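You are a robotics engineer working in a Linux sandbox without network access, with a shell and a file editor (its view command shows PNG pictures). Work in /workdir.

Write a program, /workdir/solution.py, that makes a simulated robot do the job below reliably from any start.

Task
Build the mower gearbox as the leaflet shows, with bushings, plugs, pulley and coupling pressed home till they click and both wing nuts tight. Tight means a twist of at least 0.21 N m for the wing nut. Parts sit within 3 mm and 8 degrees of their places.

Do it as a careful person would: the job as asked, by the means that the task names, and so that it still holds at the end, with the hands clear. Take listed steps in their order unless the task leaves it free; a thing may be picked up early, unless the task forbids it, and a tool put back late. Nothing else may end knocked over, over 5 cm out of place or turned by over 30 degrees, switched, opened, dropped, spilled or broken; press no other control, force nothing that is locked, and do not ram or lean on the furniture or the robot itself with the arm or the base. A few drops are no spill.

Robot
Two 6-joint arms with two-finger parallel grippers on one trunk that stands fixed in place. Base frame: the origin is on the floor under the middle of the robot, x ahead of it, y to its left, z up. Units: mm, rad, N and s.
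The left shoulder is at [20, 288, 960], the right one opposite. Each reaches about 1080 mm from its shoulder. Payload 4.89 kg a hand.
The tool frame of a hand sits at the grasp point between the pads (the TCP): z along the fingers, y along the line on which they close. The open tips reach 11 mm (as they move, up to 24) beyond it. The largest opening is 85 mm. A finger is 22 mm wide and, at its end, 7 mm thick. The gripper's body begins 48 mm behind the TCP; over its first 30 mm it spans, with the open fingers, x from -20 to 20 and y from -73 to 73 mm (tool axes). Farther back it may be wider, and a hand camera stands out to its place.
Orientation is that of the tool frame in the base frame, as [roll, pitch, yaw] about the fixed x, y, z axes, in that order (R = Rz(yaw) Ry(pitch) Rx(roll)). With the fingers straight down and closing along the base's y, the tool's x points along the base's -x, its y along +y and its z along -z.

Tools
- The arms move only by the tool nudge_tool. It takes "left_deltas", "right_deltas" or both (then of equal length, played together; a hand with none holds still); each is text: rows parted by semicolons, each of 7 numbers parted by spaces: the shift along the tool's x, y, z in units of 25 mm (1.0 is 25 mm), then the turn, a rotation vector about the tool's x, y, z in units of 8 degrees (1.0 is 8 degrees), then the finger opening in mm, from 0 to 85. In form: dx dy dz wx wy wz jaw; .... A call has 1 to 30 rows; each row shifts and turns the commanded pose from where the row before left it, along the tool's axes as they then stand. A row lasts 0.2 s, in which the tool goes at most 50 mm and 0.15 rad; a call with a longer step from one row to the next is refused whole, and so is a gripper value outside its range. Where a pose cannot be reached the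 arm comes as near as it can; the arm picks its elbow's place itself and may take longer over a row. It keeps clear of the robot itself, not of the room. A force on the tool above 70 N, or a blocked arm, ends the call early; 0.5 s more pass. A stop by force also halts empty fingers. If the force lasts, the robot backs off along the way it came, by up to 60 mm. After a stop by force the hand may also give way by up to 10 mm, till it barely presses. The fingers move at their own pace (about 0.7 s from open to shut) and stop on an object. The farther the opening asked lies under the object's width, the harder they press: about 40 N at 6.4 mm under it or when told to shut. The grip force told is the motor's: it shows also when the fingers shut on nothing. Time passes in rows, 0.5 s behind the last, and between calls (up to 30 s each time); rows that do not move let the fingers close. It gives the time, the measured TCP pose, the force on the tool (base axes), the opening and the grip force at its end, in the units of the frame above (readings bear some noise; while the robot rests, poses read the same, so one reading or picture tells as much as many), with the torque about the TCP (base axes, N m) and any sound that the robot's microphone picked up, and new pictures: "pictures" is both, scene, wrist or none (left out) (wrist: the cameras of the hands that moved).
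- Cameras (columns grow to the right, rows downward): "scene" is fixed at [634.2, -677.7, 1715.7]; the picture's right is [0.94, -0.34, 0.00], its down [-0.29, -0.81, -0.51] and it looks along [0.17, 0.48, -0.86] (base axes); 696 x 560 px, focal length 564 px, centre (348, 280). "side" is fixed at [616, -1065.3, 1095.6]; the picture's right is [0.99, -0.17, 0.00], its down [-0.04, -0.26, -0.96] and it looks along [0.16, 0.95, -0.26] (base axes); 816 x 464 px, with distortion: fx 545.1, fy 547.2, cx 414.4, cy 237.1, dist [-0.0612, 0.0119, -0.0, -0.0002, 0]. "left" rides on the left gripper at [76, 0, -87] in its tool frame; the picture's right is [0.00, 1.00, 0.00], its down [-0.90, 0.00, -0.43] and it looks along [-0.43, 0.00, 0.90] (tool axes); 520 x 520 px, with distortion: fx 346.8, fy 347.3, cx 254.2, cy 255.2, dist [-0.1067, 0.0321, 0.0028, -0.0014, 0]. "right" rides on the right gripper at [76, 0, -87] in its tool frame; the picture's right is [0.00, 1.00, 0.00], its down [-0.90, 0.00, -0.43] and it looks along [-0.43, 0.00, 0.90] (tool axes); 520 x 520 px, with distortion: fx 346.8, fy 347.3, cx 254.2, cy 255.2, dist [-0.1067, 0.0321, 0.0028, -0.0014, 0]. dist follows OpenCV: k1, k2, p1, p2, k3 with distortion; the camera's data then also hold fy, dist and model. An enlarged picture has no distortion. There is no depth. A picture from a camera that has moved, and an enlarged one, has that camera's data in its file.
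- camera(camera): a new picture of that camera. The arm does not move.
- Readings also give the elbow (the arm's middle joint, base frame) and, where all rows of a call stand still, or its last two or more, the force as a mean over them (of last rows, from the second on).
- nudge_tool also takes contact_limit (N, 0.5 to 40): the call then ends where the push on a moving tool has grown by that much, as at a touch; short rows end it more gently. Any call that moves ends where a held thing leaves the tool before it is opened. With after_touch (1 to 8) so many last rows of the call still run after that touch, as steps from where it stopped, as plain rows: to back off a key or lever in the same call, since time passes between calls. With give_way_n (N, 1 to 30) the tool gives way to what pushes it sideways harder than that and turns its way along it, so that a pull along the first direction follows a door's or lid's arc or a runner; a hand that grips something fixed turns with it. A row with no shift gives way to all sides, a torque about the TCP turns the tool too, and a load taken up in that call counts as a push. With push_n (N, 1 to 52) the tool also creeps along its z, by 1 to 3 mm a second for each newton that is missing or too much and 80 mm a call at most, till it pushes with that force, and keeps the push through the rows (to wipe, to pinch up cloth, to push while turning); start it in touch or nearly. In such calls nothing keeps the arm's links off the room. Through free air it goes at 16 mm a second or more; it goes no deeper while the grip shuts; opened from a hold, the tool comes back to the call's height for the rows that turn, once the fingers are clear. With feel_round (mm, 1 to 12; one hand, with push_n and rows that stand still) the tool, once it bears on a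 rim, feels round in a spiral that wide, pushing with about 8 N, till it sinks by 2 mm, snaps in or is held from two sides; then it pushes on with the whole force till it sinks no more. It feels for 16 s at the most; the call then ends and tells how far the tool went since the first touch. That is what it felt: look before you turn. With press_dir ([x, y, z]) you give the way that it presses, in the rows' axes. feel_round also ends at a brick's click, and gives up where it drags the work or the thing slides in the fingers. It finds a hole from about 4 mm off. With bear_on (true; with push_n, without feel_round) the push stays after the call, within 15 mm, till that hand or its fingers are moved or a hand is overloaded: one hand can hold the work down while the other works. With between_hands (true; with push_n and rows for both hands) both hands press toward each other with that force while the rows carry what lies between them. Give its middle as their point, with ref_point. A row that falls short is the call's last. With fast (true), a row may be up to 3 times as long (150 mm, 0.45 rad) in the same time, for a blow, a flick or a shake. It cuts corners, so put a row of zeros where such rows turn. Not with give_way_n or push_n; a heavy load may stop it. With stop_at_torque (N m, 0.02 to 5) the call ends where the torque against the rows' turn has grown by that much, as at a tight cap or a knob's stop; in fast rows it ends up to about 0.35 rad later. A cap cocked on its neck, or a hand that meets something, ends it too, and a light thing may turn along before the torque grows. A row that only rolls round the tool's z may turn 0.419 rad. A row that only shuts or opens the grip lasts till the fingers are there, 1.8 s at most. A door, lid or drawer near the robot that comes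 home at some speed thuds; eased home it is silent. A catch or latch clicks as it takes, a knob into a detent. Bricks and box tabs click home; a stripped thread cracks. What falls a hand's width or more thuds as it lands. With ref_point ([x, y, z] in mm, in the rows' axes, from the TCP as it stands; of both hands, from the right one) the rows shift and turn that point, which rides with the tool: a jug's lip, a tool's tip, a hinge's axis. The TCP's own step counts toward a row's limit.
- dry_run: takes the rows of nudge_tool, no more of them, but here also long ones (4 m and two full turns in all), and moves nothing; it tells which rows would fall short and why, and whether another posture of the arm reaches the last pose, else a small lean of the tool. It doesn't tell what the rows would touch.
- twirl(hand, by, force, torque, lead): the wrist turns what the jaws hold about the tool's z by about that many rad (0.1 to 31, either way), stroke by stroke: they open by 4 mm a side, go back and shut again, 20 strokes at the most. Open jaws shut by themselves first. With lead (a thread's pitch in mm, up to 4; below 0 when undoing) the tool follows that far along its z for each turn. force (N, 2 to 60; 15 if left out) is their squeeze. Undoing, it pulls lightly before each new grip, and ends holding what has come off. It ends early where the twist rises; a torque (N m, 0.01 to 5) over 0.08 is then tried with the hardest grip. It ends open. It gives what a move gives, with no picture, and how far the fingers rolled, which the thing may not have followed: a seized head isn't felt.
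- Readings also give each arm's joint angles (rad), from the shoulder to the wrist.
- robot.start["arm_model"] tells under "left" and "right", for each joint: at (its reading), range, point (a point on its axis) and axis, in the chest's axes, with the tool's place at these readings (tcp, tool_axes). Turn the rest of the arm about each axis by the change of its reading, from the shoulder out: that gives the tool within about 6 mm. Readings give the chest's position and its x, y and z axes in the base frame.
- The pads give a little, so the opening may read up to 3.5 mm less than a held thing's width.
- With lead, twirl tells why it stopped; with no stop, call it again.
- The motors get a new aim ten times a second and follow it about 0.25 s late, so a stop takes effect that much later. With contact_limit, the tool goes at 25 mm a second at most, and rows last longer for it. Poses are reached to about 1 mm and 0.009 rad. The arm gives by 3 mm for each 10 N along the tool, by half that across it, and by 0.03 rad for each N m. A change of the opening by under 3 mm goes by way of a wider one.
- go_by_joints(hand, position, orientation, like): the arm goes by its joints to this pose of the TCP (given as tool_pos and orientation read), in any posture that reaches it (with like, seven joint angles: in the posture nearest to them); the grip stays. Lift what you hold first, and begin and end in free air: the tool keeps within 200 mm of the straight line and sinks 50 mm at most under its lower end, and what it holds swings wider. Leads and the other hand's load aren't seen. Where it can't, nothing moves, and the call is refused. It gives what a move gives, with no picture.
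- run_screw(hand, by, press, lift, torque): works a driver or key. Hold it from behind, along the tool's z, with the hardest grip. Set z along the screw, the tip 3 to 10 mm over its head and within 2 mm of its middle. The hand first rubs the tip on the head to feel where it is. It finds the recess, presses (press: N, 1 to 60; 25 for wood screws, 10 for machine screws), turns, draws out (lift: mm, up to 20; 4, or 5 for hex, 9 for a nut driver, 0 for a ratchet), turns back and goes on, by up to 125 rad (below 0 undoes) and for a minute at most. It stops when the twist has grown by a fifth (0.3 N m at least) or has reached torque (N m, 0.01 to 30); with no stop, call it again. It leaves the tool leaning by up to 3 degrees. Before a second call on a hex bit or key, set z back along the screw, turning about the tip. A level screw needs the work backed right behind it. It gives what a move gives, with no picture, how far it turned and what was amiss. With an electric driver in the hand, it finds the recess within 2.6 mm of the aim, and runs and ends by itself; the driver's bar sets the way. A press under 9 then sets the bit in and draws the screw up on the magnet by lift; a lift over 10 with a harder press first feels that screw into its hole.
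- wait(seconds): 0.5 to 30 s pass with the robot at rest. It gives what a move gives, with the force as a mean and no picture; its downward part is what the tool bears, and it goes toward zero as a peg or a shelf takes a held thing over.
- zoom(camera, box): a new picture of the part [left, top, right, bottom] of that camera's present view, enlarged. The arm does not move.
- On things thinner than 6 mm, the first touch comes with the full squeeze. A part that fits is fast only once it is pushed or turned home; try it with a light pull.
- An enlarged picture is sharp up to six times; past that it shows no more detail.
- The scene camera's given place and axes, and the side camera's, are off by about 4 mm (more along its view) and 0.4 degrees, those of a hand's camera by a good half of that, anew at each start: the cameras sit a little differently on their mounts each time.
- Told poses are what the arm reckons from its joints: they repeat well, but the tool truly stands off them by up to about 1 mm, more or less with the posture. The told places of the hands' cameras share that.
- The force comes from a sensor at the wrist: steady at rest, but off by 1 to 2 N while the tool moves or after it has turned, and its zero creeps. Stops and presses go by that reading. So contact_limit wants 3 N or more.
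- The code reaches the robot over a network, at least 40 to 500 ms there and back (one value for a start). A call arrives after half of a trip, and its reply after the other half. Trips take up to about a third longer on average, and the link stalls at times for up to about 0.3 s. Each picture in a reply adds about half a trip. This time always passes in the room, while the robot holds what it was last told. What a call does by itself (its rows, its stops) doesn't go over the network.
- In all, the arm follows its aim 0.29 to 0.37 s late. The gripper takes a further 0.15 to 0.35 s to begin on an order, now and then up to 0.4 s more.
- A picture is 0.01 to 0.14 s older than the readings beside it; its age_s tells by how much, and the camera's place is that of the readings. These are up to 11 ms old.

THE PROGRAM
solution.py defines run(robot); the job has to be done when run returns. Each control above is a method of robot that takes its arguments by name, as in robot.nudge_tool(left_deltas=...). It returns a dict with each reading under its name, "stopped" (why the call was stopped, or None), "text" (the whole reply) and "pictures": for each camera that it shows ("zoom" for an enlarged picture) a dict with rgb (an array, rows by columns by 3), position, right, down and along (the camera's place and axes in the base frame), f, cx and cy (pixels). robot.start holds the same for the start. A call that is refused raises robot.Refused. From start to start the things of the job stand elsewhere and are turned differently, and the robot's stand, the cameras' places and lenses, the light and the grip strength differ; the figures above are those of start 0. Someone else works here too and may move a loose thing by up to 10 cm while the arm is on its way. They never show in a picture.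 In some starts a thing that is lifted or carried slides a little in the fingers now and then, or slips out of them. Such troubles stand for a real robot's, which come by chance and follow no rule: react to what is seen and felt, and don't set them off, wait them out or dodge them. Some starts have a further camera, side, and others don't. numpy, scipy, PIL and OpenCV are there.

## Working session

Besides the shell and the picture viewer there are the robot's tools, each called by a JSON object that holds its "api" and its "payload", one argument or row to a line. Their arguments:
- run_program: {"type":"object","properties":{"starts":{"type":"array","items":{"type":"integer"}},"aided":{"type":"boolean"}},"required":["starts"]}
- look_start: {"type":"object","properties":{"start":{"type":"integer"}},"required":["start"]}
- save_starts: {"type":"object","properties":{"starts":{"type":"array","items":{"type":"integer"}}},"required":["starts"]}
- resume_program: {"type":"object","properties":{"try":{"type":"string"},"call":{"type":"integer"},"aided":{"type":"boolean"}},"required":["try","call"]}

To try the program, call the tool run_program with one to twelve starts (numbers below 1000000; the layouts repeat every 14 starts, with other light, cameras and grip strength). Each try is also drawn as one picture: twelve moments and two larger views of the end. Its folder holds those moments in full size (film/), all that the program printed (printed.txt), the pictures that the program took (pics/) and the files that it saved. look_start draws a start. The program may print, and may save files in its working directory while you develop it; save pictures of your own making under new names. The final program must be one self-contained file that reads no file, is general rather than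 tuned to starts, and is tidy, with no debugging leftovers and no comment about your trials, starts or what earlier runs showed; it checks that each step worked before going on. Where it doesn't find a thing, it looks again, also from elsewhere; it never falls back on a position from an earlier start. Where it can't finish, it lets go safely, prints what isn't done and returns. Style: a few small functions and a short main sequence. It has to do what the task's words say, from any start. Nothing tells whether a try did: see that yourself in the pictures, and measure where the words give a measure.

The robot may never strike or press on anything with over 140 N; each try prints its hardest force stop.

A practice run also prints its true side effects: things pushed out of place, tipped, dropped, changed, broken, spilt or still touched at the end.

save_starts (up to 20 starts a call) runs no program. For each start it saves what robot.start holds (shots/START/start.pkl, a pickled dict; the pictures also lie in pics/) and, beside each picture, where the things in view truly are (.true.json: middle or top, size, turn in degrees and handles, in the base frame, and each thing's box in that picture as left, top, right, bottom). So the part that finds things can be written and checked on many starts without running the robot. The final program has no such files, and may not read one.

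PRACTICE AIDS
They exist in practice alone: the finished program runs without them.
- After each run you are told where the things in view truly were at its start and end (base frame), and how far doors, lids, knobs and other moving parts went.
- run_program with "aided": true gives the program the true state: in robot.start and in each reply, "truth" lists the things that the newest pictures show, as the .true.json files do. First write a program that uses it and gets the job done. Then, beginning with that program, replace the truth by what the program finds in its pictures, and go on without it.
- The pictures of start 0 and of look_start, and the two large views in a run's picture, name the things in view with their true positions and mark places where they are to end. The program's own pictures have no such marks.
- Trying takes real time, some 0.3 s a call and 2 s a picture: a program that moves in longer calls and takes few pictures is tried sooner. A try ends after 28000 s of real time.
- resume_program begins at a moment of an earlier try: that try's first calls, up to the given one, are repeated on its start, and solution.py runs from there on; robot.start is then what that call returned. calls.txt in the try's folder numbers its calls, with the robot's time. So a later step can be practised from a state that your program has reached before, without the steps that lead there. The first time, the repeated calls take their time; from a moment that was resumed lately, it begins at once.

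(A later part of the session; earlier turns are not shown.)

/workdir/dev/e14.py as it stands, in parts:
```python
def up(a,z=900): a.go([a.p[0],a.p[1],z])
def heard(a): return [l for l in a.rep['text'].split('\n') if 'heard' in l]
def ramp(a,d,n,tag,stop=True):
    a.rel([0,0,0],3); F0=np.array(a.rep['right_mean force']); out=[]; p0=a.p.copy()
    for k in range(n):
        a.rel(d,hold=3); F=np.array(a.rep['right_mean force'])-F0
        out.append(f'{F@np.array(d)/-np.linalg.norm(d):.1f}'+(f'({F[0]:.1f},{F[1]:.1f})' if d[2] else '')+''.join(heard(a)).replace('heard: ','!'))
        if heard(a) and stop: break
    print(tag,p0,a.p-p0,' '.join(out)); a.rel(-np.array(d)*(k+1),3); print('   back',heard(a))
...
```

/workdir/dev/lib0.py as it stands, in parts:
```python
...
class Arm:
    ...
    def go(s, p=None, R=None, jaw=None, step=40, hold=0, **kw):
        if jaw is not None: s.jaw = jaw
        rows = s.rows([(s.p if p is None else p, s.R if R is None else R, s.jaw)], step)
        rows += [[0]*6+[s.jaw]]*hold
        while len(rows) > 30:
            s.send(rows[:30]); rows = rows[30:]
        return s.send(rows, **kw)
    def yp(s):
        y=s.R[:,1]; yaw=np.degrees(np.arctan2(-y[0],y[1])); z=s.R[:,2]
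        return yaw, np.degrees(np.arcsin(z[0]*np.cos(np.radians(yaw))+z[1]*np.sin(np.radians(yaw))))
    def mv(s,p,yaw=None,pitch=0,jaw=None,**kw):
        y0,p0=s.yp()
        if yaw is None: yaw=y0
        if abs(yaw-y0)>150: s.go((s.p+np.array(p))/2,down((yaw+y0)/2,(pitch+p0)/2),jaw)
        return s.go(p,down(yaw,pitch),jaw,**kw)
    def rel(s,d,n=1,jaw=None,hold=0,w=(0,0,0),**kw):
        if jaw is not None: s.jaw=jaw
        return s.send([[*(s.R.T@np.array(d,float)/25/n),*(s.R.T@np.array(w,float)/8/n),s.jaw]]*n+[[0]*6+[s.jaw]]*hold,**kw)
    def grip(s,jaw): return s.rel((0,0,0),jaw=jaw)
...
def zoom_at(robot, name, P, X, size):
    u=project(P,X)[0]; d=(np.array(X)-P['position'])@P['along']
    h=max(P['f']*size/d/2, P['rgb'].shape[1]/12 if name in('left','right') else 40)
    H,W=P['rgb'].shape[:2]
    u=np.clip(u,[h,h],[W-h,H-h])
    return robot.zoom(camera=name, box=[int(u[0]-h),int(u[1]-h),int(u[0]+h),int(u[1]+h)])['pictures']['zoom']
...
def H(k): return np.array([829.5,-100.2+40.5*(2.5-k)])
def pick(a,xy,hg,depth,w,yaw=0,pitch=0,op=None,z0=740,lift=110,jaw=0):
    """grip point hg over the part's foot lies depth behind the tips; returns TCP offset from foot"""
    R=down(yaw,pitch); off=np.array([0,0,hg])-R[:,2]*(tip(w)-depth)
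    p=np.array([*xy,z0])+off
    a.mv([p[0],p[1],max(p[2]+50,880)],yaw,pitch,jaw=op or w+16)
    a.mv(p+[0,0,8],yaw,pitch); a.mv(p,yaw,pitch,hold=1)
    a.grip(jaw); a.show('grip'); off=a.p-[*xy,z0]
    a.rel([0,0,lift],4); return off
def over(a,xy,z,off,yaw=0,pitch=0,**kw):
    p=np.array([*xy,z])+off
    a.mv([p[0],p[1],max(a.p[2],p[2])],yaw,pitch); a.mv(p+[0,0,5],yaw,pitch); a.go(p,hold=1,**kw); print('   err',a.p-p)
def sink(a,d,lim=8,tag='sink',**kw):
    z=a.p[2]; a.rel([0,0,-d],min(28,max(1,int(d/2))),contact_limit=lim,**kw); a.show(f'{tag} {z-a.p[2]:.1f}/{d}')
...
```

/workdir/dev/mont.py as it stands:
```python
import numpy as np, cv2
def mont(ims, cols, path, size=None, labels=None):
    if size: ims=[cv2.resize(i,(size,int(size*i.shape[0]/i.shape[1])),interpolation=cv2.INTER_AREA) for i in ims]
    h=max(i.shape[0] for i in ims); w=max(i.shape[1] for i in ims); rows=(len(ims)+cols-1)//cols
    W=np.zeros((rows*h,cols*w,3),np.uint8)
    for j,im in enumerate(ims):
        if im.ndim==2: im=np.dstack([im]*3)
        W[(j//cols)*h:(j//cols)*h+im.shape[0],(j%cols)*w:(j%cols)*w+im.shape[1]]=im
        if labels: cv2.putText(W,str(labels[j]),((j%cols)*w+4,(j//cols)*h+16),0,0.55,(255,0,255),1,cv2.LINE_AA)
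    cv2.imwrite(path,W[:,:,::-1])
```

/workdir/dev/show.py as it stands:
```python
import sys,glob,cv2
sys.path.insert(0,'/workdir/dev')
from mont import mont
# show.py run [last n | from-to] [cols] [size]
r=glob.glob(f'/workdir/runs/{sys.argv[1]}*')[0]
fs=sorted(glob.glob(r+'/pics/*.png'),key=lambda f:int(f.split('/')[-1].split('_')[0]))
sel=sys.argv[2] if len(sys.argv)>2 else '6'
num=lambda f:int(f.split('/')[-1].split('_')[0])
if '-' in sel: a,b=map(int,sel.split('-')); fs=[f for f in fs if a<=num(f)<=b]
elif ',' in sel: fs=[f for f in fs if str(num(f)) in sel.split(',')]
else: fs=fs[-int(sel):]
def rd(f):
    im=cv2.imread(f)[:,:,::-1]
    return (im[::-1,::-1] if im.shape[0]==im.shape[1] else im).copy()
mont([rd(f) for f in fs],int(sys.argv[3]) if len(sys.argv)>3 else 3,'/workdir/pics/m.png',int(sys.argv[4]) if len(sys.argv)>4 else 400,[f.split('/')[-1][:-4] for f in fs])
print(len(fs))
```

View /workdir/pics/m.png

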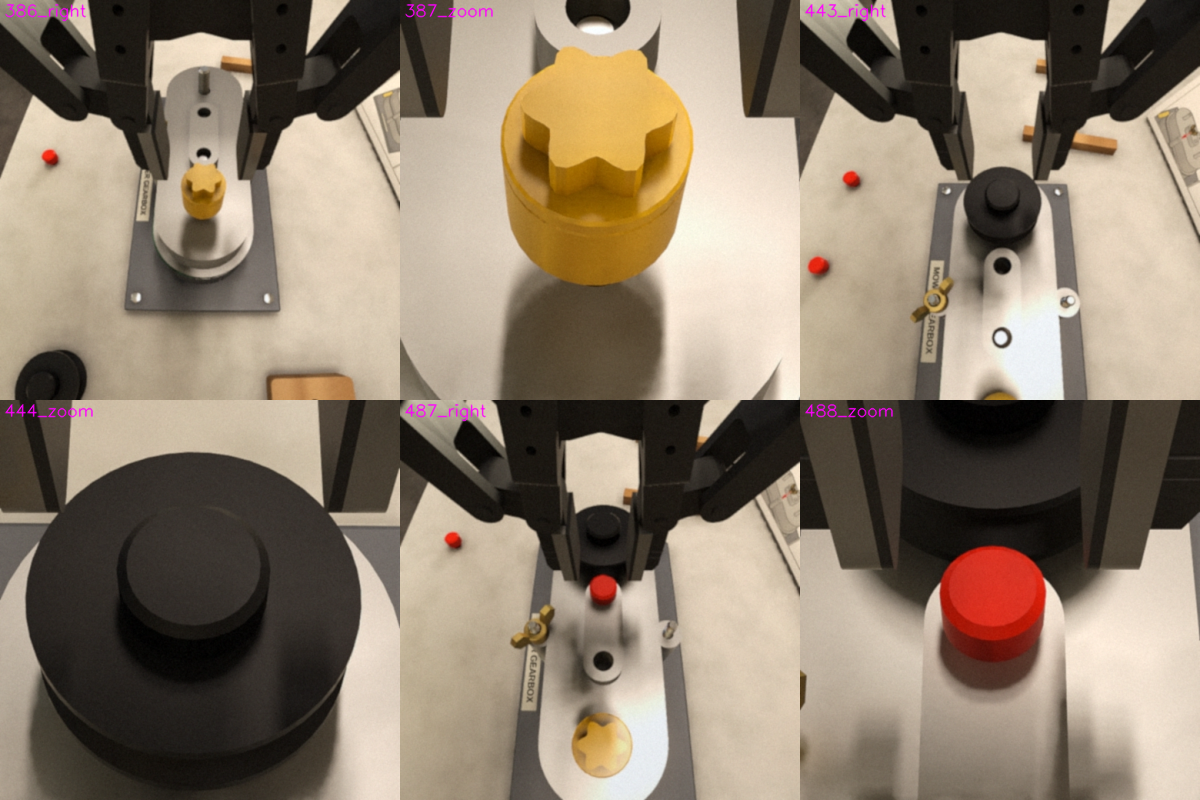

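```bash
cd /workdir; python3 -c "
import pickle,sys,cv2,glob
sys.path.insert(0,'dev')
from mont import mont
s=pickle.load(open('runs/005_start0/survey.pkl','rb'))
g=lambda k:(s[k]['rgb'] if 'rgb' in s[k] else s[k]['P']['rgb'])[::-1,::-1]
ims=[g('out_top')[100:260,160:320],g('out_obl')[40:240,160:360],g('pinion_obl')[30:290,130:390]]
r=lambda f:cv2.imread(f)[::-1,::-1,::-1]
ims+=[r('runs/018_start14/pics/257_right.png')[200:300,390:490],r('runs/021_start14/pics/395_right.png')[390:490,210:310],r('runs/021_start14/pics/395_right.png')[140:240,210:310],r('runs/019_start14/pics/340_right.png')[320:420,80:180],r('runs/021_start14/pics/384_zoom.png')[0:200,160:360]]
ims=[cv2.resize(i,(380,380),interpolation=cv2.INTER_CUBIC) for i in ims]
mont(ims,4,'pics/m.png')
"; ls runs/00[2-4]*/pics | head -80 | tr '\n' ' '
```

```text
runs/002_start1/pics: 000_left.json 000_left.png 000_right.json 000_right.png 000_scene.json 000_scene.png 000_side.json 000_side.png  runs/003_start0/pics: 000_left.json 000_left.png 000_right.json 000_right.png 000_scene.json 000_scene.png 000_side.json 000_side.png 002_right.json 002_right.png 003_zoom.json 003_zoom.png 004_zoom.json 004_zoom.png 006_zoom.json 006_zoom.png 007_zoom.json 007_zoom.png 008_zoom.json 008_zoom.png 009_zoom.json 009_zoom.png 010_zoom.json 010_zoom.png 011_zoom.json 011_zoom.png 012_zoom.json 012_zoom.png  runs/004_start0/pics: 000_left.json 000_left.png 000_right.json 000_right.png 000_scene.json 000_scene.png 000_side.json 000_side.png 002_right.json 002_right.png 003_right.json 003_right.png 005_zoom.json 005_zoom.png 006_zoom.json 006_zoom.png 007_zoom.json 007_zoom.png 008_zoom.json 008_zoom.png 009_zoom.json 009_zoom.png 010_zoom.json 010_zoom.png 011_zoom.json 011_zoom.png 012_zoom.json 012_zoom.png 013_zoom.json 013_zoom.png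 014_zoom.json 014_zoom.png 015_zoom.json 015_zoom.png 016_zoom.json 016_zoom.png 
```

View /workdir/pics/m.png

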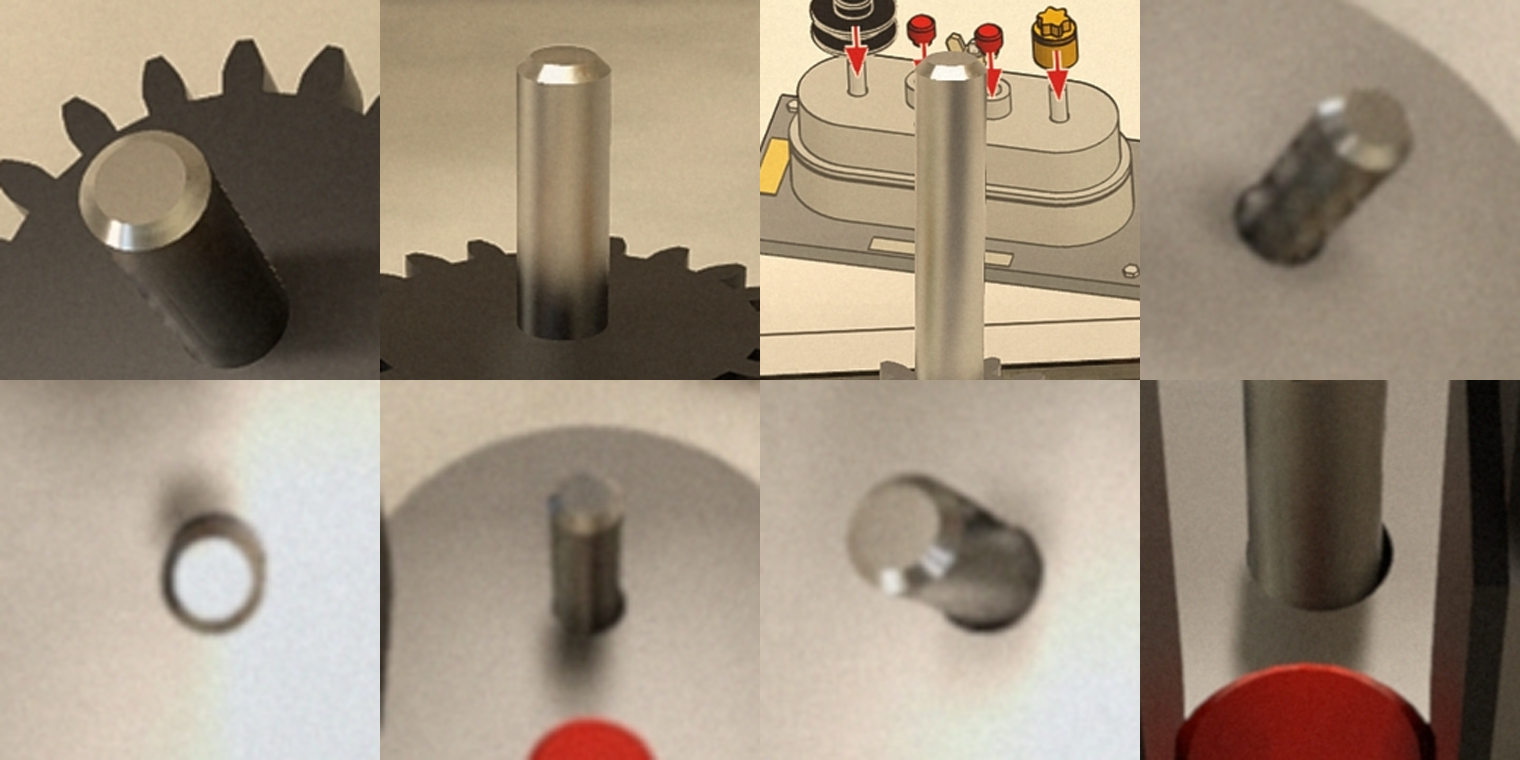

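```bash
cd /workdir; head -10 dev/e14.py > dev/e16.py; cat >> dev/e16.py <<'EOF'
def run(robot):
    a = Arm(robot,'right'); up(a); 
    tgt=H(4)+[.4,0]
    off=pick(a,(649.1,-458.9),18,2,26,90,lift=130)
    a.mv([680,-560,950],90,0); a.mv([680,-650,1000],90,-90)
    P=robot.camera(camera='side')['pictures']['side']; zoom_at(robot,'side',P,a.p+a.R[:,2]*35,50)
    a.mv([680,-560,950],90,0)
    over(a,tgt,842,off,90); ramp(a,[0,0,-1],8,'sink',False)
    a.rel([0,0,-7],4); 
    for k in range(12):
        a.rel([0,0,0],2,w=(0,0,-10),hold=2); print('yaw %.0f'%a.yp()[0],'foot',a.p-off,a.rep['right_mean force'],a.T,heard(a))
    for k in range(16):
        a.rel([0,0,-1],2,w=(0,0,5),hold=2); print('yaw %.0f'%a.yp()[0],'foot',a.p-off,a.rep['right_mean force'],a.T,heard(a))
    a.grip(34); a.rel([0,0,30],1,pictures='wrist')
EOF
cat dev/lib0.py dev/e16.py > solution.py
```

```text
(no output)
```

{"api": "resume_program", "payload": {
  "try": "020_start14",
  "call": 315,
  "aided": true
}}

```text
start 14: the program crashed; ended at 693 s after 0 calls; force stops 0; side effects: none; picture: runs/025_start14/film.png
truly, at the start (base frame, mm): pinion shaft middle [965.0, -25.0, 782.0], turned -145.0 degrees; output gear shaft middle [958.0, -370.0, 782.0], turned 139.0 degrees; axle pin middle [915.0, -431.0, 779.0], turned -90.0 degrees; double gear middle [779.0, -401.0, 750.0], turned 22.0 degrees; spacer ring middle [639.0, -19.0, 745.0], turned -112.0 degrees; axle pin middle [915.0, -475.0, 779.0], turned -90.0 degrees; double gear middle [800.0, -530.0, 750.0], turned 114.0 degrees; spacer ring middle [736.0, -462.0, 745.0], turned -97.0 degrees; fiber gasket middle [918.0, 145.0, 755.0], turned -100.0 degrees; gearbox cover middle [715.0, 213.0, 764.0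], turned -154.0 degrees; flanged bushing middle [716.0, -61.0, 750.0], turned 95.0 degrees; flanged bushing middle [683.0, -218.0, 750.0], turned -75.0 degrees; flanged bushing middle [804.0, -283.0, 750.0], turned -81.0 degrees; flanged bushing middle [720.0, 7.0, 750.0], turned 40.0 degrees; wing nut middle [1021.0, -455.0, 749.0], turned 49.0 degrees; grease plug middle [656.0, -66.0, 747.0], turned -103.0 degrees
truly, at the end (base frame, mm): pinion shaft middle [830.0, -39.0, 798.0], turned -145.0 degrees; output gear shaft middle [830.0, -161.0, 798.0], turned 141.0 degrees; fiber gasket middle [830.0, -100.0, 781.0], turned -91.0 degrees; gearbox cover middle [831.0, -100.0, 805.0], turned -90.0 degrees; wing nut middle [1021.0, -455.0, 749.0], turned 49.0 degrees; grease plug middle [656.0, -66.0, 747.0], turned -103.0 degrees; wing nut middle [790.0, -100.0, 825.0], turned -131.0 degrees; grease plug middle [666.0, 29.0, 747.0], turned 76.0 degrees; drive pulley middle [709.0, -284.0, 753.0], turned -139.0 degrees; wheel coupling middle [650.0, -459.0, 755.0], turned 58.0 degrees; gasket rest middle [917.0, 145.0, 747.0], turned -100.0 degrees; shaft block middle [915.0, -385.0, 749.0], turned -90.0 degrees; gearbox leaflet middle [1133.0, -69.0, 873.0], turned -83.0 degrees
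Traceback (most recent call last):
  File "solution.py", line 122
    def run(robot):
    ^^^
IndentationError: expected an indented block after function definition on line 121
```

```bash
cd /workdir; sed -i '10d' dev/e16.py; cat dev/lib0.py dev/e16.py > solution.py; python3 -m py_compile solution.py && echo ok
```

```text
ok
```

{"api": "resume_program", "payload": {
  "try": "020_start14",
  "call": 315,
  "aided": true
}}

```text
start 14: the program ran to its end; ended at 796 s after 55 calls; force stops 0; side effects: none; picture: runs/026_start14/film.png
truly, at the start (base frame, mm): pinion shaft middle [965.0, -25.0, 782.0], turned -145.0 degrees; output gear shaft middle [958.0, -370.0, 782.0], turned 139.0 degrees; axle pin middle [915.0, -431.0, 779.0], turned -90.0 degrees; double gear middle [779.0, -401.0, 750.0], turned 22.0 degrees; spacer ring middle [639.0, -19.0, 745.0], turned -112.0 degrees; axle pin middle [915.0, -475.0, 779.0], turned -90.0 degrees; double gear middle [800.0, -530.0, 750.0], turned 114.0 degrees; spacer ring middle [736.0, -462.0, 745.0], turned -97.0 degrees; fiber gasket middle [918.0, 145.0, 755.0], turned -100.0 degrees; gearbox cover middle [715.0, 213.0, 764.0], turned -154.0 degrees; flanged bushing middle [716.0, -61.0, 750.0], turned 95.0 degrees; flanged bushing middle [683.0, -218.0, 750.0], turned -75.0 degrees; flanged bushing middle [804.0, -283.0, 750.0], turned -81.0 degrees; flanged bushing middle [720.0, 7.0, 750.0], turned 40.0 degrees; wing nut middle [1021.0, -455.0, 749.0], turned 49.0 degrees; grease plug middle [656.0, -66.0, 747.0], turned -103.0 degrees
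truly, at the end (base frame, mm): pinion shaft middle [830.0, -39.0, 798.0], turned -145.0 degrees; output gear shaft middle [830.0, -161.0, 798.0], turned 143.0 degrees; fiber gasket middle [830.0, -100.0, 781.0], turned -91.0 degrees; gearbox cover middle [831.0, -100.0, 805.0], turned -90.0 degrees; wing nut middle [1021.0, -455.0, 749.0], turned 49.0 degrees; grease plug middle [656.0, -66.0, 747.0], turned -103.0 degrees; wing nut middle [790.0, -100.0, 825.0], turned -131.0 degrees; grease plug middle [666.0, 29.0, 747.0], turned 76.0 degrees; drive pulley middle [709.0, -284.0, 753.0], turned -139.0 degrees; wheel coupling middle [830.0, -161.0, 840.0], turned 18.0 degrees; shaft block middle [915.0, -385.0, 749.0], turned -90.0 degrees; gearbox leaflet middle [1133.0, -69.0, 873.0], turned -83.0 degrees; gasket rest middle [917.0, 145.0, 747.0], turned -100.0 degrees
grip t 703.1 p [ 648.9 -459.2  779.7] F [ 0.7 -1.8  0.9] T [ 0.29  0.15 -0.04] w 26.0 20.6 
   err [-0.4  -0.05 -0.2 ]
sink [ 829.3 -161.3  881.6] [ 0.3  0.4 -7.5] 0.1(0.2,0.1) -0.1(0.2,-0.3) 0.4(0.2,0.0) 1.2(0.4,0.4) 2.4(0.5,0.6) 2.6(0.9,0.6) 0.8(0.4,0.4) 1.9(0.1,0.3)
   back []
yaw 80 foot [ 830.1 -160.6  834.8] [0.8, -1.44, 1.29] [ 0.25  0.1  -0.03] []
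yaw 70 foot [ 830.  -160.7  835. ] [0.86, -1.22, 1.09] [ 0.28  0.12 -0.04] []
yaw 60 foot [ 830.1 -160.6  834.9] [0.74, -1.02, 0.52] [ 0.19  0.1  -0.03] []
yaw 50 foot [ 830.  -160.8  835.1] [1.13, 0.16, 0.49] [ 0.15  0.04 -0.02] []
yaw 40 foot [ 830.  -160.7  835. ] [0.72, -0.5, 0.15] [ 0.16  0.09 -0.03] []
yaw 30 foot [ 830.  -160.6  835. ] [0.89, -0.33, -0.07] [ 0.09  0.11 -0.01] []
yaw 20 foot [ 829.9 -160.5  835. ] [0.54, -0.24, -0.08] [ 0.06  0.08 -0.01] []
yaw 10 foot [ 830.  -160.6  835.1] [0.85, 1.03, -0.23] [ 0.05 -0.02  0.  ] []
yaw 0 foot [ 830.  -160.5  835.1] [0.45, 0.55, -0.74] [-0.02  0.01  0.  ] []
yaw -10 foot [ 830.  -160.5  835.1] [0.41, 1.17, -0.7] [-0.09  0.04 -0.01] []
yaw -20 foot [ 830.1 -160.5  835.2] [0.29, 1.57, -0.73] [-0.14  0.03  0.  ] []
yaw -30 foot [ 830.1 -160.7  835.2] [0.44, 1.72, -1.61] [-0.13  0.    0.01] []
yaw -25 foot [ 830.1 -160.8  834.4] [1.0, 3.44, -0.16] [-0.12 -0.04  0.01] []
yaw -20 foot [ 830.  -160.9  833.8] [0.3, 1.7, 0.89] [-0.15  0.    0.01] []
yaw -15 foot [ 829.9 -160.4  833.2] [0.92, 2.13, 2.82] [-0.12  0.08  0.01] []
yaw -10 foot [ 829.9 -160.8  832.8] [0.94, 2.25, 3.24] [-0.05  0.02  0.  ] []
yaw -5 foot [ 829.9 -160.7  831.5] [0.9, 2.24, 3.43] [0.02 0.02 0.  ] []
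yaw 0 foot [ 830.1 -160.6  830.7] [0.87, 1.14, 2.63] [-0.1   0.12 -0.01] []
yaw 5 foot [ 830.1 -160.5  829.2] [0.36, 0.94, 3.69] [-0.05  0.08 -0.01] []
yaw 10 foot [ 830.1 -160.5  828.5] [0.72, 0.61, 3.02] [ 0.01  0.02 -0.02] []
yaw 15 foot [ 830.1 -160.7  827.7] [0.64, 1.03, 3.62] [ 0.01  0.02 -0.02] []
yaw 20 foot [ 830.2 -160.6  826.9] [0.55, 0.76, 3.74] [ 0.05  0.07 -0.02] []
yaw 25 foot [ 830.1 -160.8  826.5] [0.7, 1.87, 4.9] [ 0.11  0.06 -0.02] []
yaw 30 foot [ 829.8 -160.7  826. ] [0.15, 1.26, 5.4] [ 0.18  0.09 -0.03] []
yaw 35 foot [ 829.8 -160.9  825.6] [-0.29, 1.24, 7.44] [ 0.13  0.14 -0.03] []
yaw 40 foot [ 830.3 -160.8  825.2] [-0.02, 0.72, 8.77] [ 0.15  0.18 -0.04] []
yaw 45 foot [ 829.9 -160.6  824.8] [0.37, 0.22, 8.93] [ 0.18  0.11 -0.04] []
yaw 50 foot [ 830.3 -160.9  824.3] [-0.56, -0.1, 10.67] [ 0.29  0.2  -0.03] ['heard: pop']
```

```bash
cd /workdir
python3 dev/show.py 026 3 3 500
```

```text
3
```

View /workdir/pics/m.png

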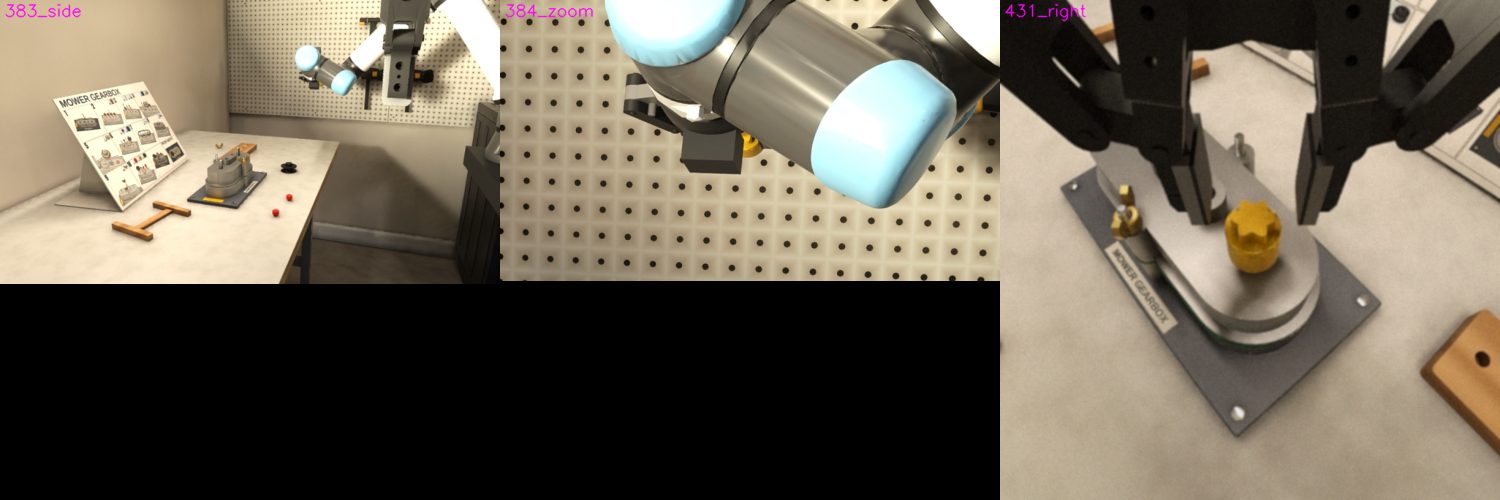

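```bash
cd /workdir; head -9 dev/e14.py > dev/e17.py; cat >> dev/e17.py <<'EOF'
def run(robot):
    a = Arm(robot,'right'); b=Arm(robot,'left')
    off=pick(a,(649.1,-458.9),18,2,26,90,lift=130)
    a.mv([680,-250,1000],90,0); a.mv([650,-100,1030],90,75)
    X=a.p+a.R[:,2]*38
    b.mv([650,250,1030],-90,0); b.mv([650,90,1010],-90,70,pictures='wrist'); zoom_at(robot,'left',b.rep['pictures']['left'],X,45)
    b.mv([550,400,1080],0,0); a.mv([680,-250,1000],90,0)
    over(a,(914.3,-431),814.5,off,90); ramp(a,[0,0,-1.5],22,'on pin',False); print(a.p-off)
    a.rel([0,0,30],2)
    a.mv([649.1,-458.9,850],90,0); over(a,(649.1,-458.9),740.5,off,90); a.grip(36); up(a)
    off=pick(a,(682.1,-217.9),19,8,24); over(a,H(4),777,off); sink(a,12)
    if a.rep['stopped']: a.rel([0,0,0],3,push_n=6,feel_round=3)
    a.grip(32); a.rel([0,0,10]); a.go([*H(4),804],jaw=0,hold=3); ramp(a,[0,0,-1],10,'bushing'); up(a)
    off=pick(a,(957.1,-370),72,10,10,0,12,op=30,lift=130); over(a,H(4),780,off,0,12); sink(a,23); a.grip(25); up(a)
    off=pick(a,(649.1,-458.9),18,2,26,90,lift=130); over(a,H(4),842,off,90); ramp(a,[0,0,-1.5],24,'on out',False); a.grip(36); up(a)
    print([(t['name'],t['centre']) for t in robot.camera(camera='right')['truth']])
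EOF
cat dev/lib0.py dev/e17.py > solution.py; python3 -m py_compile solution.py && echo ok
```

```text
ok
```

{"api": "run_program", "payload": {
  "starts": [14],
  "aided": true
}}

```text
start 14: the program ran to its end; ended at 228 s after 117 calls; force stops 0; side effects: none; picture: runs/027_start14/film.png
truly, at the start (base frame, mm): pinion shaft middle [965.0, -25.0, 782.0], turned -145.0 degrees; output gear shaft middle [958.0, -370.0, 782.0], turned 139.0 degrees; axle pin middle [915.0, -431.0, 779.0], turned -90.0 degrees; double gear middle [779.0, -401.0, 750.0], turned 22.0 degrees; spacer ring middle [639.0, -19.0, 745.0], turned -112.0 degrees; axle pin middle [915.0, -475.0, 779.0], turned -90.0 degrees; double gear middle [800.0, -530.0, 750.0], turned 114.0 degrees; spacer ring middle [736.0, -462.0, 745.0], turned -97.0 degrees; fiber gasket middle [918.0, 145.0, 755.0], turned -100.0 degrees; gearbox cover middle [715.0, 213.0, 764.0], turned -154.0 degrees; flanged bushing middle [716.0, -61.0, 750.0], turned 95.0 degrees; flanged bushing middle [683.0, -218.0, 750.0], turned -75.0 degrees; flanged bushing middle [804.0, -283.0, 750.0], turned -81.0 degrees; flanged bushing middle [720.0, 7.0, 750.0], turned 40.0 degrees; wing nut middle [1021.0, -455.0, 749.0], turned 49.0 degrees; grease plug middle [656.0, -66.0, 747.0], turned -103.0 degrees
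truly, at the end (base frame, mm): pinion shaft middle [965.0, -25.0, 782.0], turned -145.0 degrees; output gear shaft middle [830.0, -161.0, 798.0], turned 136.0 degrees; axle pin middle [915.0, -431.0, 779.0], turned -91.0 degrees; double gear middle [779.0, -401.0, 750.0], turned 22.0 degrees; spacer ring middle [639.0, -19.0, 745.0], turned -112.0 degrees; axle pin middle [915.0, -475.0, 779.0], turned -90.0 degrees; double gear middle [800.0, -530.0, 750.0], turned 114.0 degrees; spacer ring middle [736.0, -462.0, 745.0], turned -97.0 degrees; fiber gasket middle [918.0, 145.0, 755.0], turned -100.0 degrees; gearbox cover middle [715.0, 213.0, 764.0], turned -154.0 degrees; flanged bushing middle [716.0, -61.0, 750.0], turned 95.0 degrees; flanged bushing middle [830.0, -161.0, 767.0], turned -74.0 degrees; flanged bushing middle [804.0, -283.0, 750.0], turned -81.0 degrees; flanged bushing middle [720.0, 7.0, 750.0], turned 40.0 degrees; wing nut middle [1021.0, -455.0, 749.0], turned 49.0 degrees; grease plug middle [656.0, -66.0, 747.0], turned -103.0 degrees
grip t 8.3 p [ 648.6 -458.3  779.7] F [ 0.2 -2.   2.4] T [ 0.32  0.07 -0.04] w 26.0 20.5 
   err [-0.3  0.5 -0.3]
on pin [ 913.5 -430.   853.9] [  1.1  -0.2 -25.9] 0.3(0.1,-0.1) 0.2(-0.3,-0.0) 1.0(-0.1,0.1) 0.6(-0.4,0.2) 0.5(-0.4,0.2) 0.3(-0.2,0.1) 0.1(-0.2,0.1) 0.5(-0.3,0.4) 0.1(-0.5,0.4) 0.1(-0.2,0.2) 0.1(-0.2,0.4) 0.1(-0.2,0.3) 0.3(-0.2,0.3) 0.2(-0.2,0.1) 1.5(0.1,0.1) 4.2(0.3,0.1) 5.9(0.2,-0.2) 9.3(0.4,-0.0) 11.2(0.3,0.1) 13.7(-0.0,-0.1) 13.4(-0.3,0.0) 13.5(-0.4,-0.1)
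   back []
[ 914.3 -430.6  814. ]
   err [-0.1 -0.2 -0.5]
grip t 99.4 p [ 681.7 -218.6  775. ] F [-0.1  0.   0.4] T [-0.02 -0.04  0.  ] w 22.9 20.9 
   err [ 0.1  -0.25 -0.2 ]
sink 3.8/12 t 107.9 p [ 829.1 -161.8  808. ] F [-0.4  0.2 -0.4] T [-0.04 -0.06  0.  ] w 22.9 19.7 stopped in row 6 (right hand): 
bushing [ 829.9 -160.6  804. ] [-0.2  0.  -4.7] 0.0(0.4,-0.9) 0.5(1.0,1.0) 0.5(1.1,-0.4) 1.1(1.5,1.2) 3.4(0.4,-0.8) 3.6(0.7,0.7) 5.2(-0.9,-1.5)!snap
   back []
grip t 146.6 p [ 954.6 -370.1  825.9] F [ 0.5 -0.2  0. ] T [0.04 0.05 0.01] w 9.9 20.3 
   err [-0.4   0.45 -0.7 ]
sink 22.0/23 t 157.2 p [ 826.9 -160.7  843.2] F [-0.1 -0.7 -2. ] T [0.11 0.06 0.01] w 9.9 21.3 
grip t 168.7 p [ 648.5 -457.8  780.1] F [ 0.1 -2.5  1.9] T [ 0.4   0.06 -0.03] w 26.0 20.6 
   err [ 0.1  -0.35  0.  ]
on out [ 829.  -160.2  882. ] [  0.8   0.9 -27.4] 0.0(0.3,0.3) 0.1(0.0,0.2) 1.8(0.1,0.3) 3.8(0.6,0.7) 1.3(0.4,0.5) 3.0(0.6,0.5) 4.0(0.3,0.5) 5.3(0.6,0.3) 4.2(0.7,0.3) 4.2(1.0,0.6) 4.3(0.5,0.5) 5.5(0.7,1.0) 6.9(0.2,1.4) 8.7(0.2,1.1) 10.5(0.4,0.8) 11.8(0.0,1.5) 13.0(-0.4,0.1) 13.1(0.1,0.5) 13.2(0.3,1.1) 12.5(-0.6,0.6) 13.1(0.6,0.8) 13.5(0.1,-0.3) 13.7(-1.1,1.1) 14.7(-0.4,-0.3)
   back []
[('pinion shaft', [965.0, -25.0, 782.0]), ('output gear shaft', [830.0, -161.0, 798.0]), ('axle pin', [915.0, -431.0, 779.0]), ('double gear', [779.0, -401.0, 750.0]), ('spacer ring', [639.0, -19.0, 745.0]), ('axle pin', [915.0, -475.0, 779.0]), ('double gear', [800.0, -530.0, 750.0]), ('spacer ring', [736.0, -462.0, 745.0]), ('fiber gasket', [918.0, 145.0, 755.0]), ('gearbox cover', [715.0, 213.0, 764.0]), ('flanged bushing', [716.0, -61.0, 750.0]), ('flanged bushing', [830.0, -161.0, 767.0]), ('flanged bushing', [804.0, -283.0, 750.0]), ('flanged bushing', [720.0, 7.0, 750.0]), ('wing nut', [1021.0, -455.0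, 749.0]), ('grease plug', [656.0, -66.0, 747.0])]
```

```bash
cd /workdir
python3 dev/show.py 027 3 3 500
```

```text
3
```

View /workdir/pics/m.png

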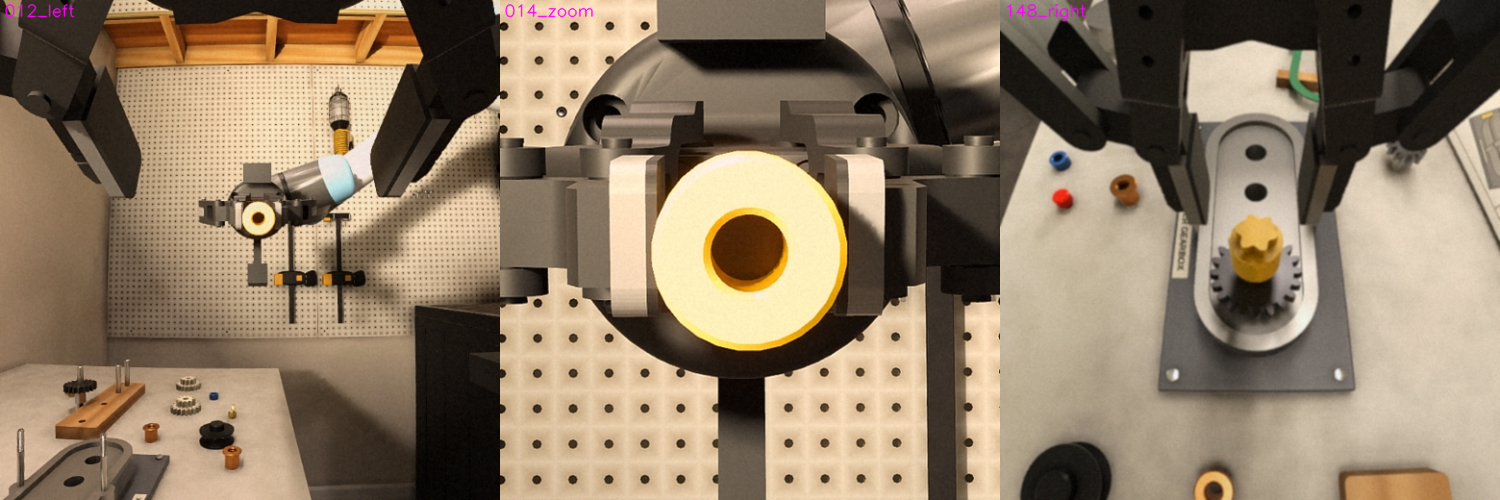

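```bash
cd /workdir
python3 - <<'EOF'
import pickle,numpy as np,json,glob
from scipy.spatial.transform import Rotation as Rot
np.set_printoptions(precision=4,suppress=True,linewidth=200)
s=pickle.load(open('shots/0/start.pkl','rb'))
print(json.dumps(s['arm_model']['right'])[:1500])
for i in range(14):
    s=pickle.load(open(f'shots/{i}/start.pkl','rb'))
    o=[]
    for side in ('left','right'):
        P=s['pictures'][side]; R=Rot.from_euler('xyz',s[side+'_orientation']).as_matrix()
        o+=[R.T@(P['position']-np.array(s[side+'_tool_pos'])),R.T@P['along'],round(P['f']),round(P['cx']),round(P['cy'])]
    print(i,s['chest position'],s['arm_model']['right']['joints'][0]['point'] if 'joints' in s['arm_model']['right'] else '',*o)
print(json.load(open('runs/027_start14/pics/012_left.json'))); print(json.load(open('runs/027_start14/pics/014_zoom.json')))
EOF
```

```text
{"at": [-0.00175, -0.03927, 0.0, 1.86296, 1.82282, 1.57027, -0.00157], "range": [[-2.96706, 2.96706], [-1.65806, 1.95477], [0.0, 0.0], [0.03491, 2.86234], [-1.15192, 4.76475], [-2.96706, 2.96706], [-3.05433, 3.05433]], "point": [[60.0, -420.0, 0.0], [60.2, -282.0, 0.0], [60.2, -282.0, 0.0], [43.4, -413.0, 424.7], [422.9, -413.6, 326.6], [423.1, -286.6, 326.6], [523.0, -286.8, 226.5]], "axis": [[0.0, 0.0, 1.0], [0.0017, 1.0, 0.0], [0.0, 0.0, 0.0], [0.0017, 1.0, 0.0], [-0.0017, -1.0, 0.0], [-1.0, 0.0017, 0.0009], [-0.0009, 0.0006, -1.0]], "slides": [false, false, false, false, false, false, false], "tcp": [522.9, -286.7, 84.4], "tool_axes": [[-1.0, 0.0002, 0.0009], [0.0002, 1.0, 0.0006], [-0.0009, 0.0006, -1.0]]}
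0 [-0.1, 0.0, 960.1]  [ 76.1989  -0.6699 -86.8004] [-0.43    0.0011  0.9028] 347 254 255 [ 75.8741  -0.4663 -87.0482] [-0.4313  0.0014  0.9022] 347 254 255
1 [0.2, 0.1, 959.9]  [ 75.2988  -0.7686 -86.6005] [-0.4302 -0.0004  0.9028] 347 254 255 [ 75.8998  -0.4664 -87.0998] [-0.4297  0.0001  0.903 ] 347 254 255
2 [0.0, -0.1, 960.0]  [ 75.2262   0.4924 -86.8515] [-0.431  -0.0013  0.9024] 347 254 255 [ 75.2001   0.1909 -87.0999] [-0.431  -0.0007  0.9024] 347 254 255
3 [0.1, -0.1, 959.9]  [ 76.0997  -0.4969 -87.3997] [-0.429   0.0018  0.9033] 347 254 255 [ 75.926   -0.0827 -86.9523] [-0.4287  0.0005  0.9035] 347 254 255
4 [0.0, -0.0, 959.9]  [ 76.7009   0.4263 -86.9003] [-0.4292 -0.0009  0.9032] 347 254 255 [ 76.1267   0.5063 -86.8521] [-0.4293 -0.0024  0.9032] 347 254 255
5 [0.1, 0.2, 960.0]  [ 75.9258   0.4967 -87.0517] [-0.4288 -0.0018  0.9034] 347 254 255 [ 75.7009   0.5149 -86.9998] [-0.4297 -0.0004  0.903 ] 347 254 255
6 [-0.0, 0.1, 960.0]  [ 75.0999   0.2959 -86.6998] [-0.4296  0.0003  0.903 ] 347 254 255 [ 75.3999  -0.1716 -86.9999] [-0.4294  0.002   0.9031] 347 254 255
7 [0.1, 0.1, 960.0]  [ 76.5373  -0.8145 -87.0288] [-0.4313  0.0017  0.9022] 347 254 255 [ 76.6994  -0.3706 -87.0002] [-0.4319  0.0012  0.9019] 347 254 255
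8 [-0.1, 0.1, 960.1]  [ 76.5     -0.0967 -86.7   ] [-0.4311 -0.0002  0.9023] 347 254 255 [ 76.2      0.0174 -87.    ] [-0.4315  0.0008  0.9021] 347 254 255
9 [-0.1, 0.0, 960.0]  [ 76.6998  -0.4667 -87.0998] [-0.4318  0.0004  0.9019] 347 254 255 [ 76.1999  -0.2795 -86.9002] [-0.4313 -0.0002  0.9022] 347 254 255
10 [0.0, 0.0, 960.0]  [ 76.0995  -0.9805 -86.7996] [-0.4309 -0.0004  0.9024] 347 254 255 [ 76.3007  -0.517  -86.9993] [-0.4311 -0.0005  0.9023] 347 254 255
11 [-0.0, 0.1, 960.0]  [ 76.4007   0.4299 -87.0998] [-0.4285  0.0007  0.9035] 347 254 255 [ 76.1269   0.4139 -86.9523] [-0.4288  0.0006  0.9034] 347 254 255
12 [0.0, -0.1, 960.0]  [ 74.7997   0.2706 -86.8999] [-0.4292 -0.001   0.9032] 347 254 255 [ 75.5999  -0.1954 -86.8001] [-0.4303  0.0001  0.9027] 347 254 255
13 [0.1, -0.1, 960.1]  [ 74.9264  -0.2689 -86.8497] [-0.4303  0.001   0.9027] 347 254 255 [ 75.2     -0.166  -86.8999] [-0.4308  0.0007  0.9025] 347 254 255
{'position': [650.5, 198.0, 969.5], 'right': [1.0, 0.0038, 0.0006], 'down': [-0.0009, 0.0844, 0.9964], 'along': [0.0037, -0.9964, 0.0844], 'f': 346.8, 'cx': 254.2, 'cy': 255.2, 'fy': 347.3, 'dist': [-0.1067, 0.0321, 0.0028, -0.0014, 0], 'model': 'radial', 'age_s': 0.033}
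{'position': [650.5, 197.6, 969.2], 'right': [1.0, 0.0037, -0.0014], 'down': [0.0011, 0.0889, 0.9961], 'along': [0.0038, -0.9961, 0.0889], 'f': 2064.4, 'cx': 278.9, 'cy': 42.9, 'age_s': 0.045}
```

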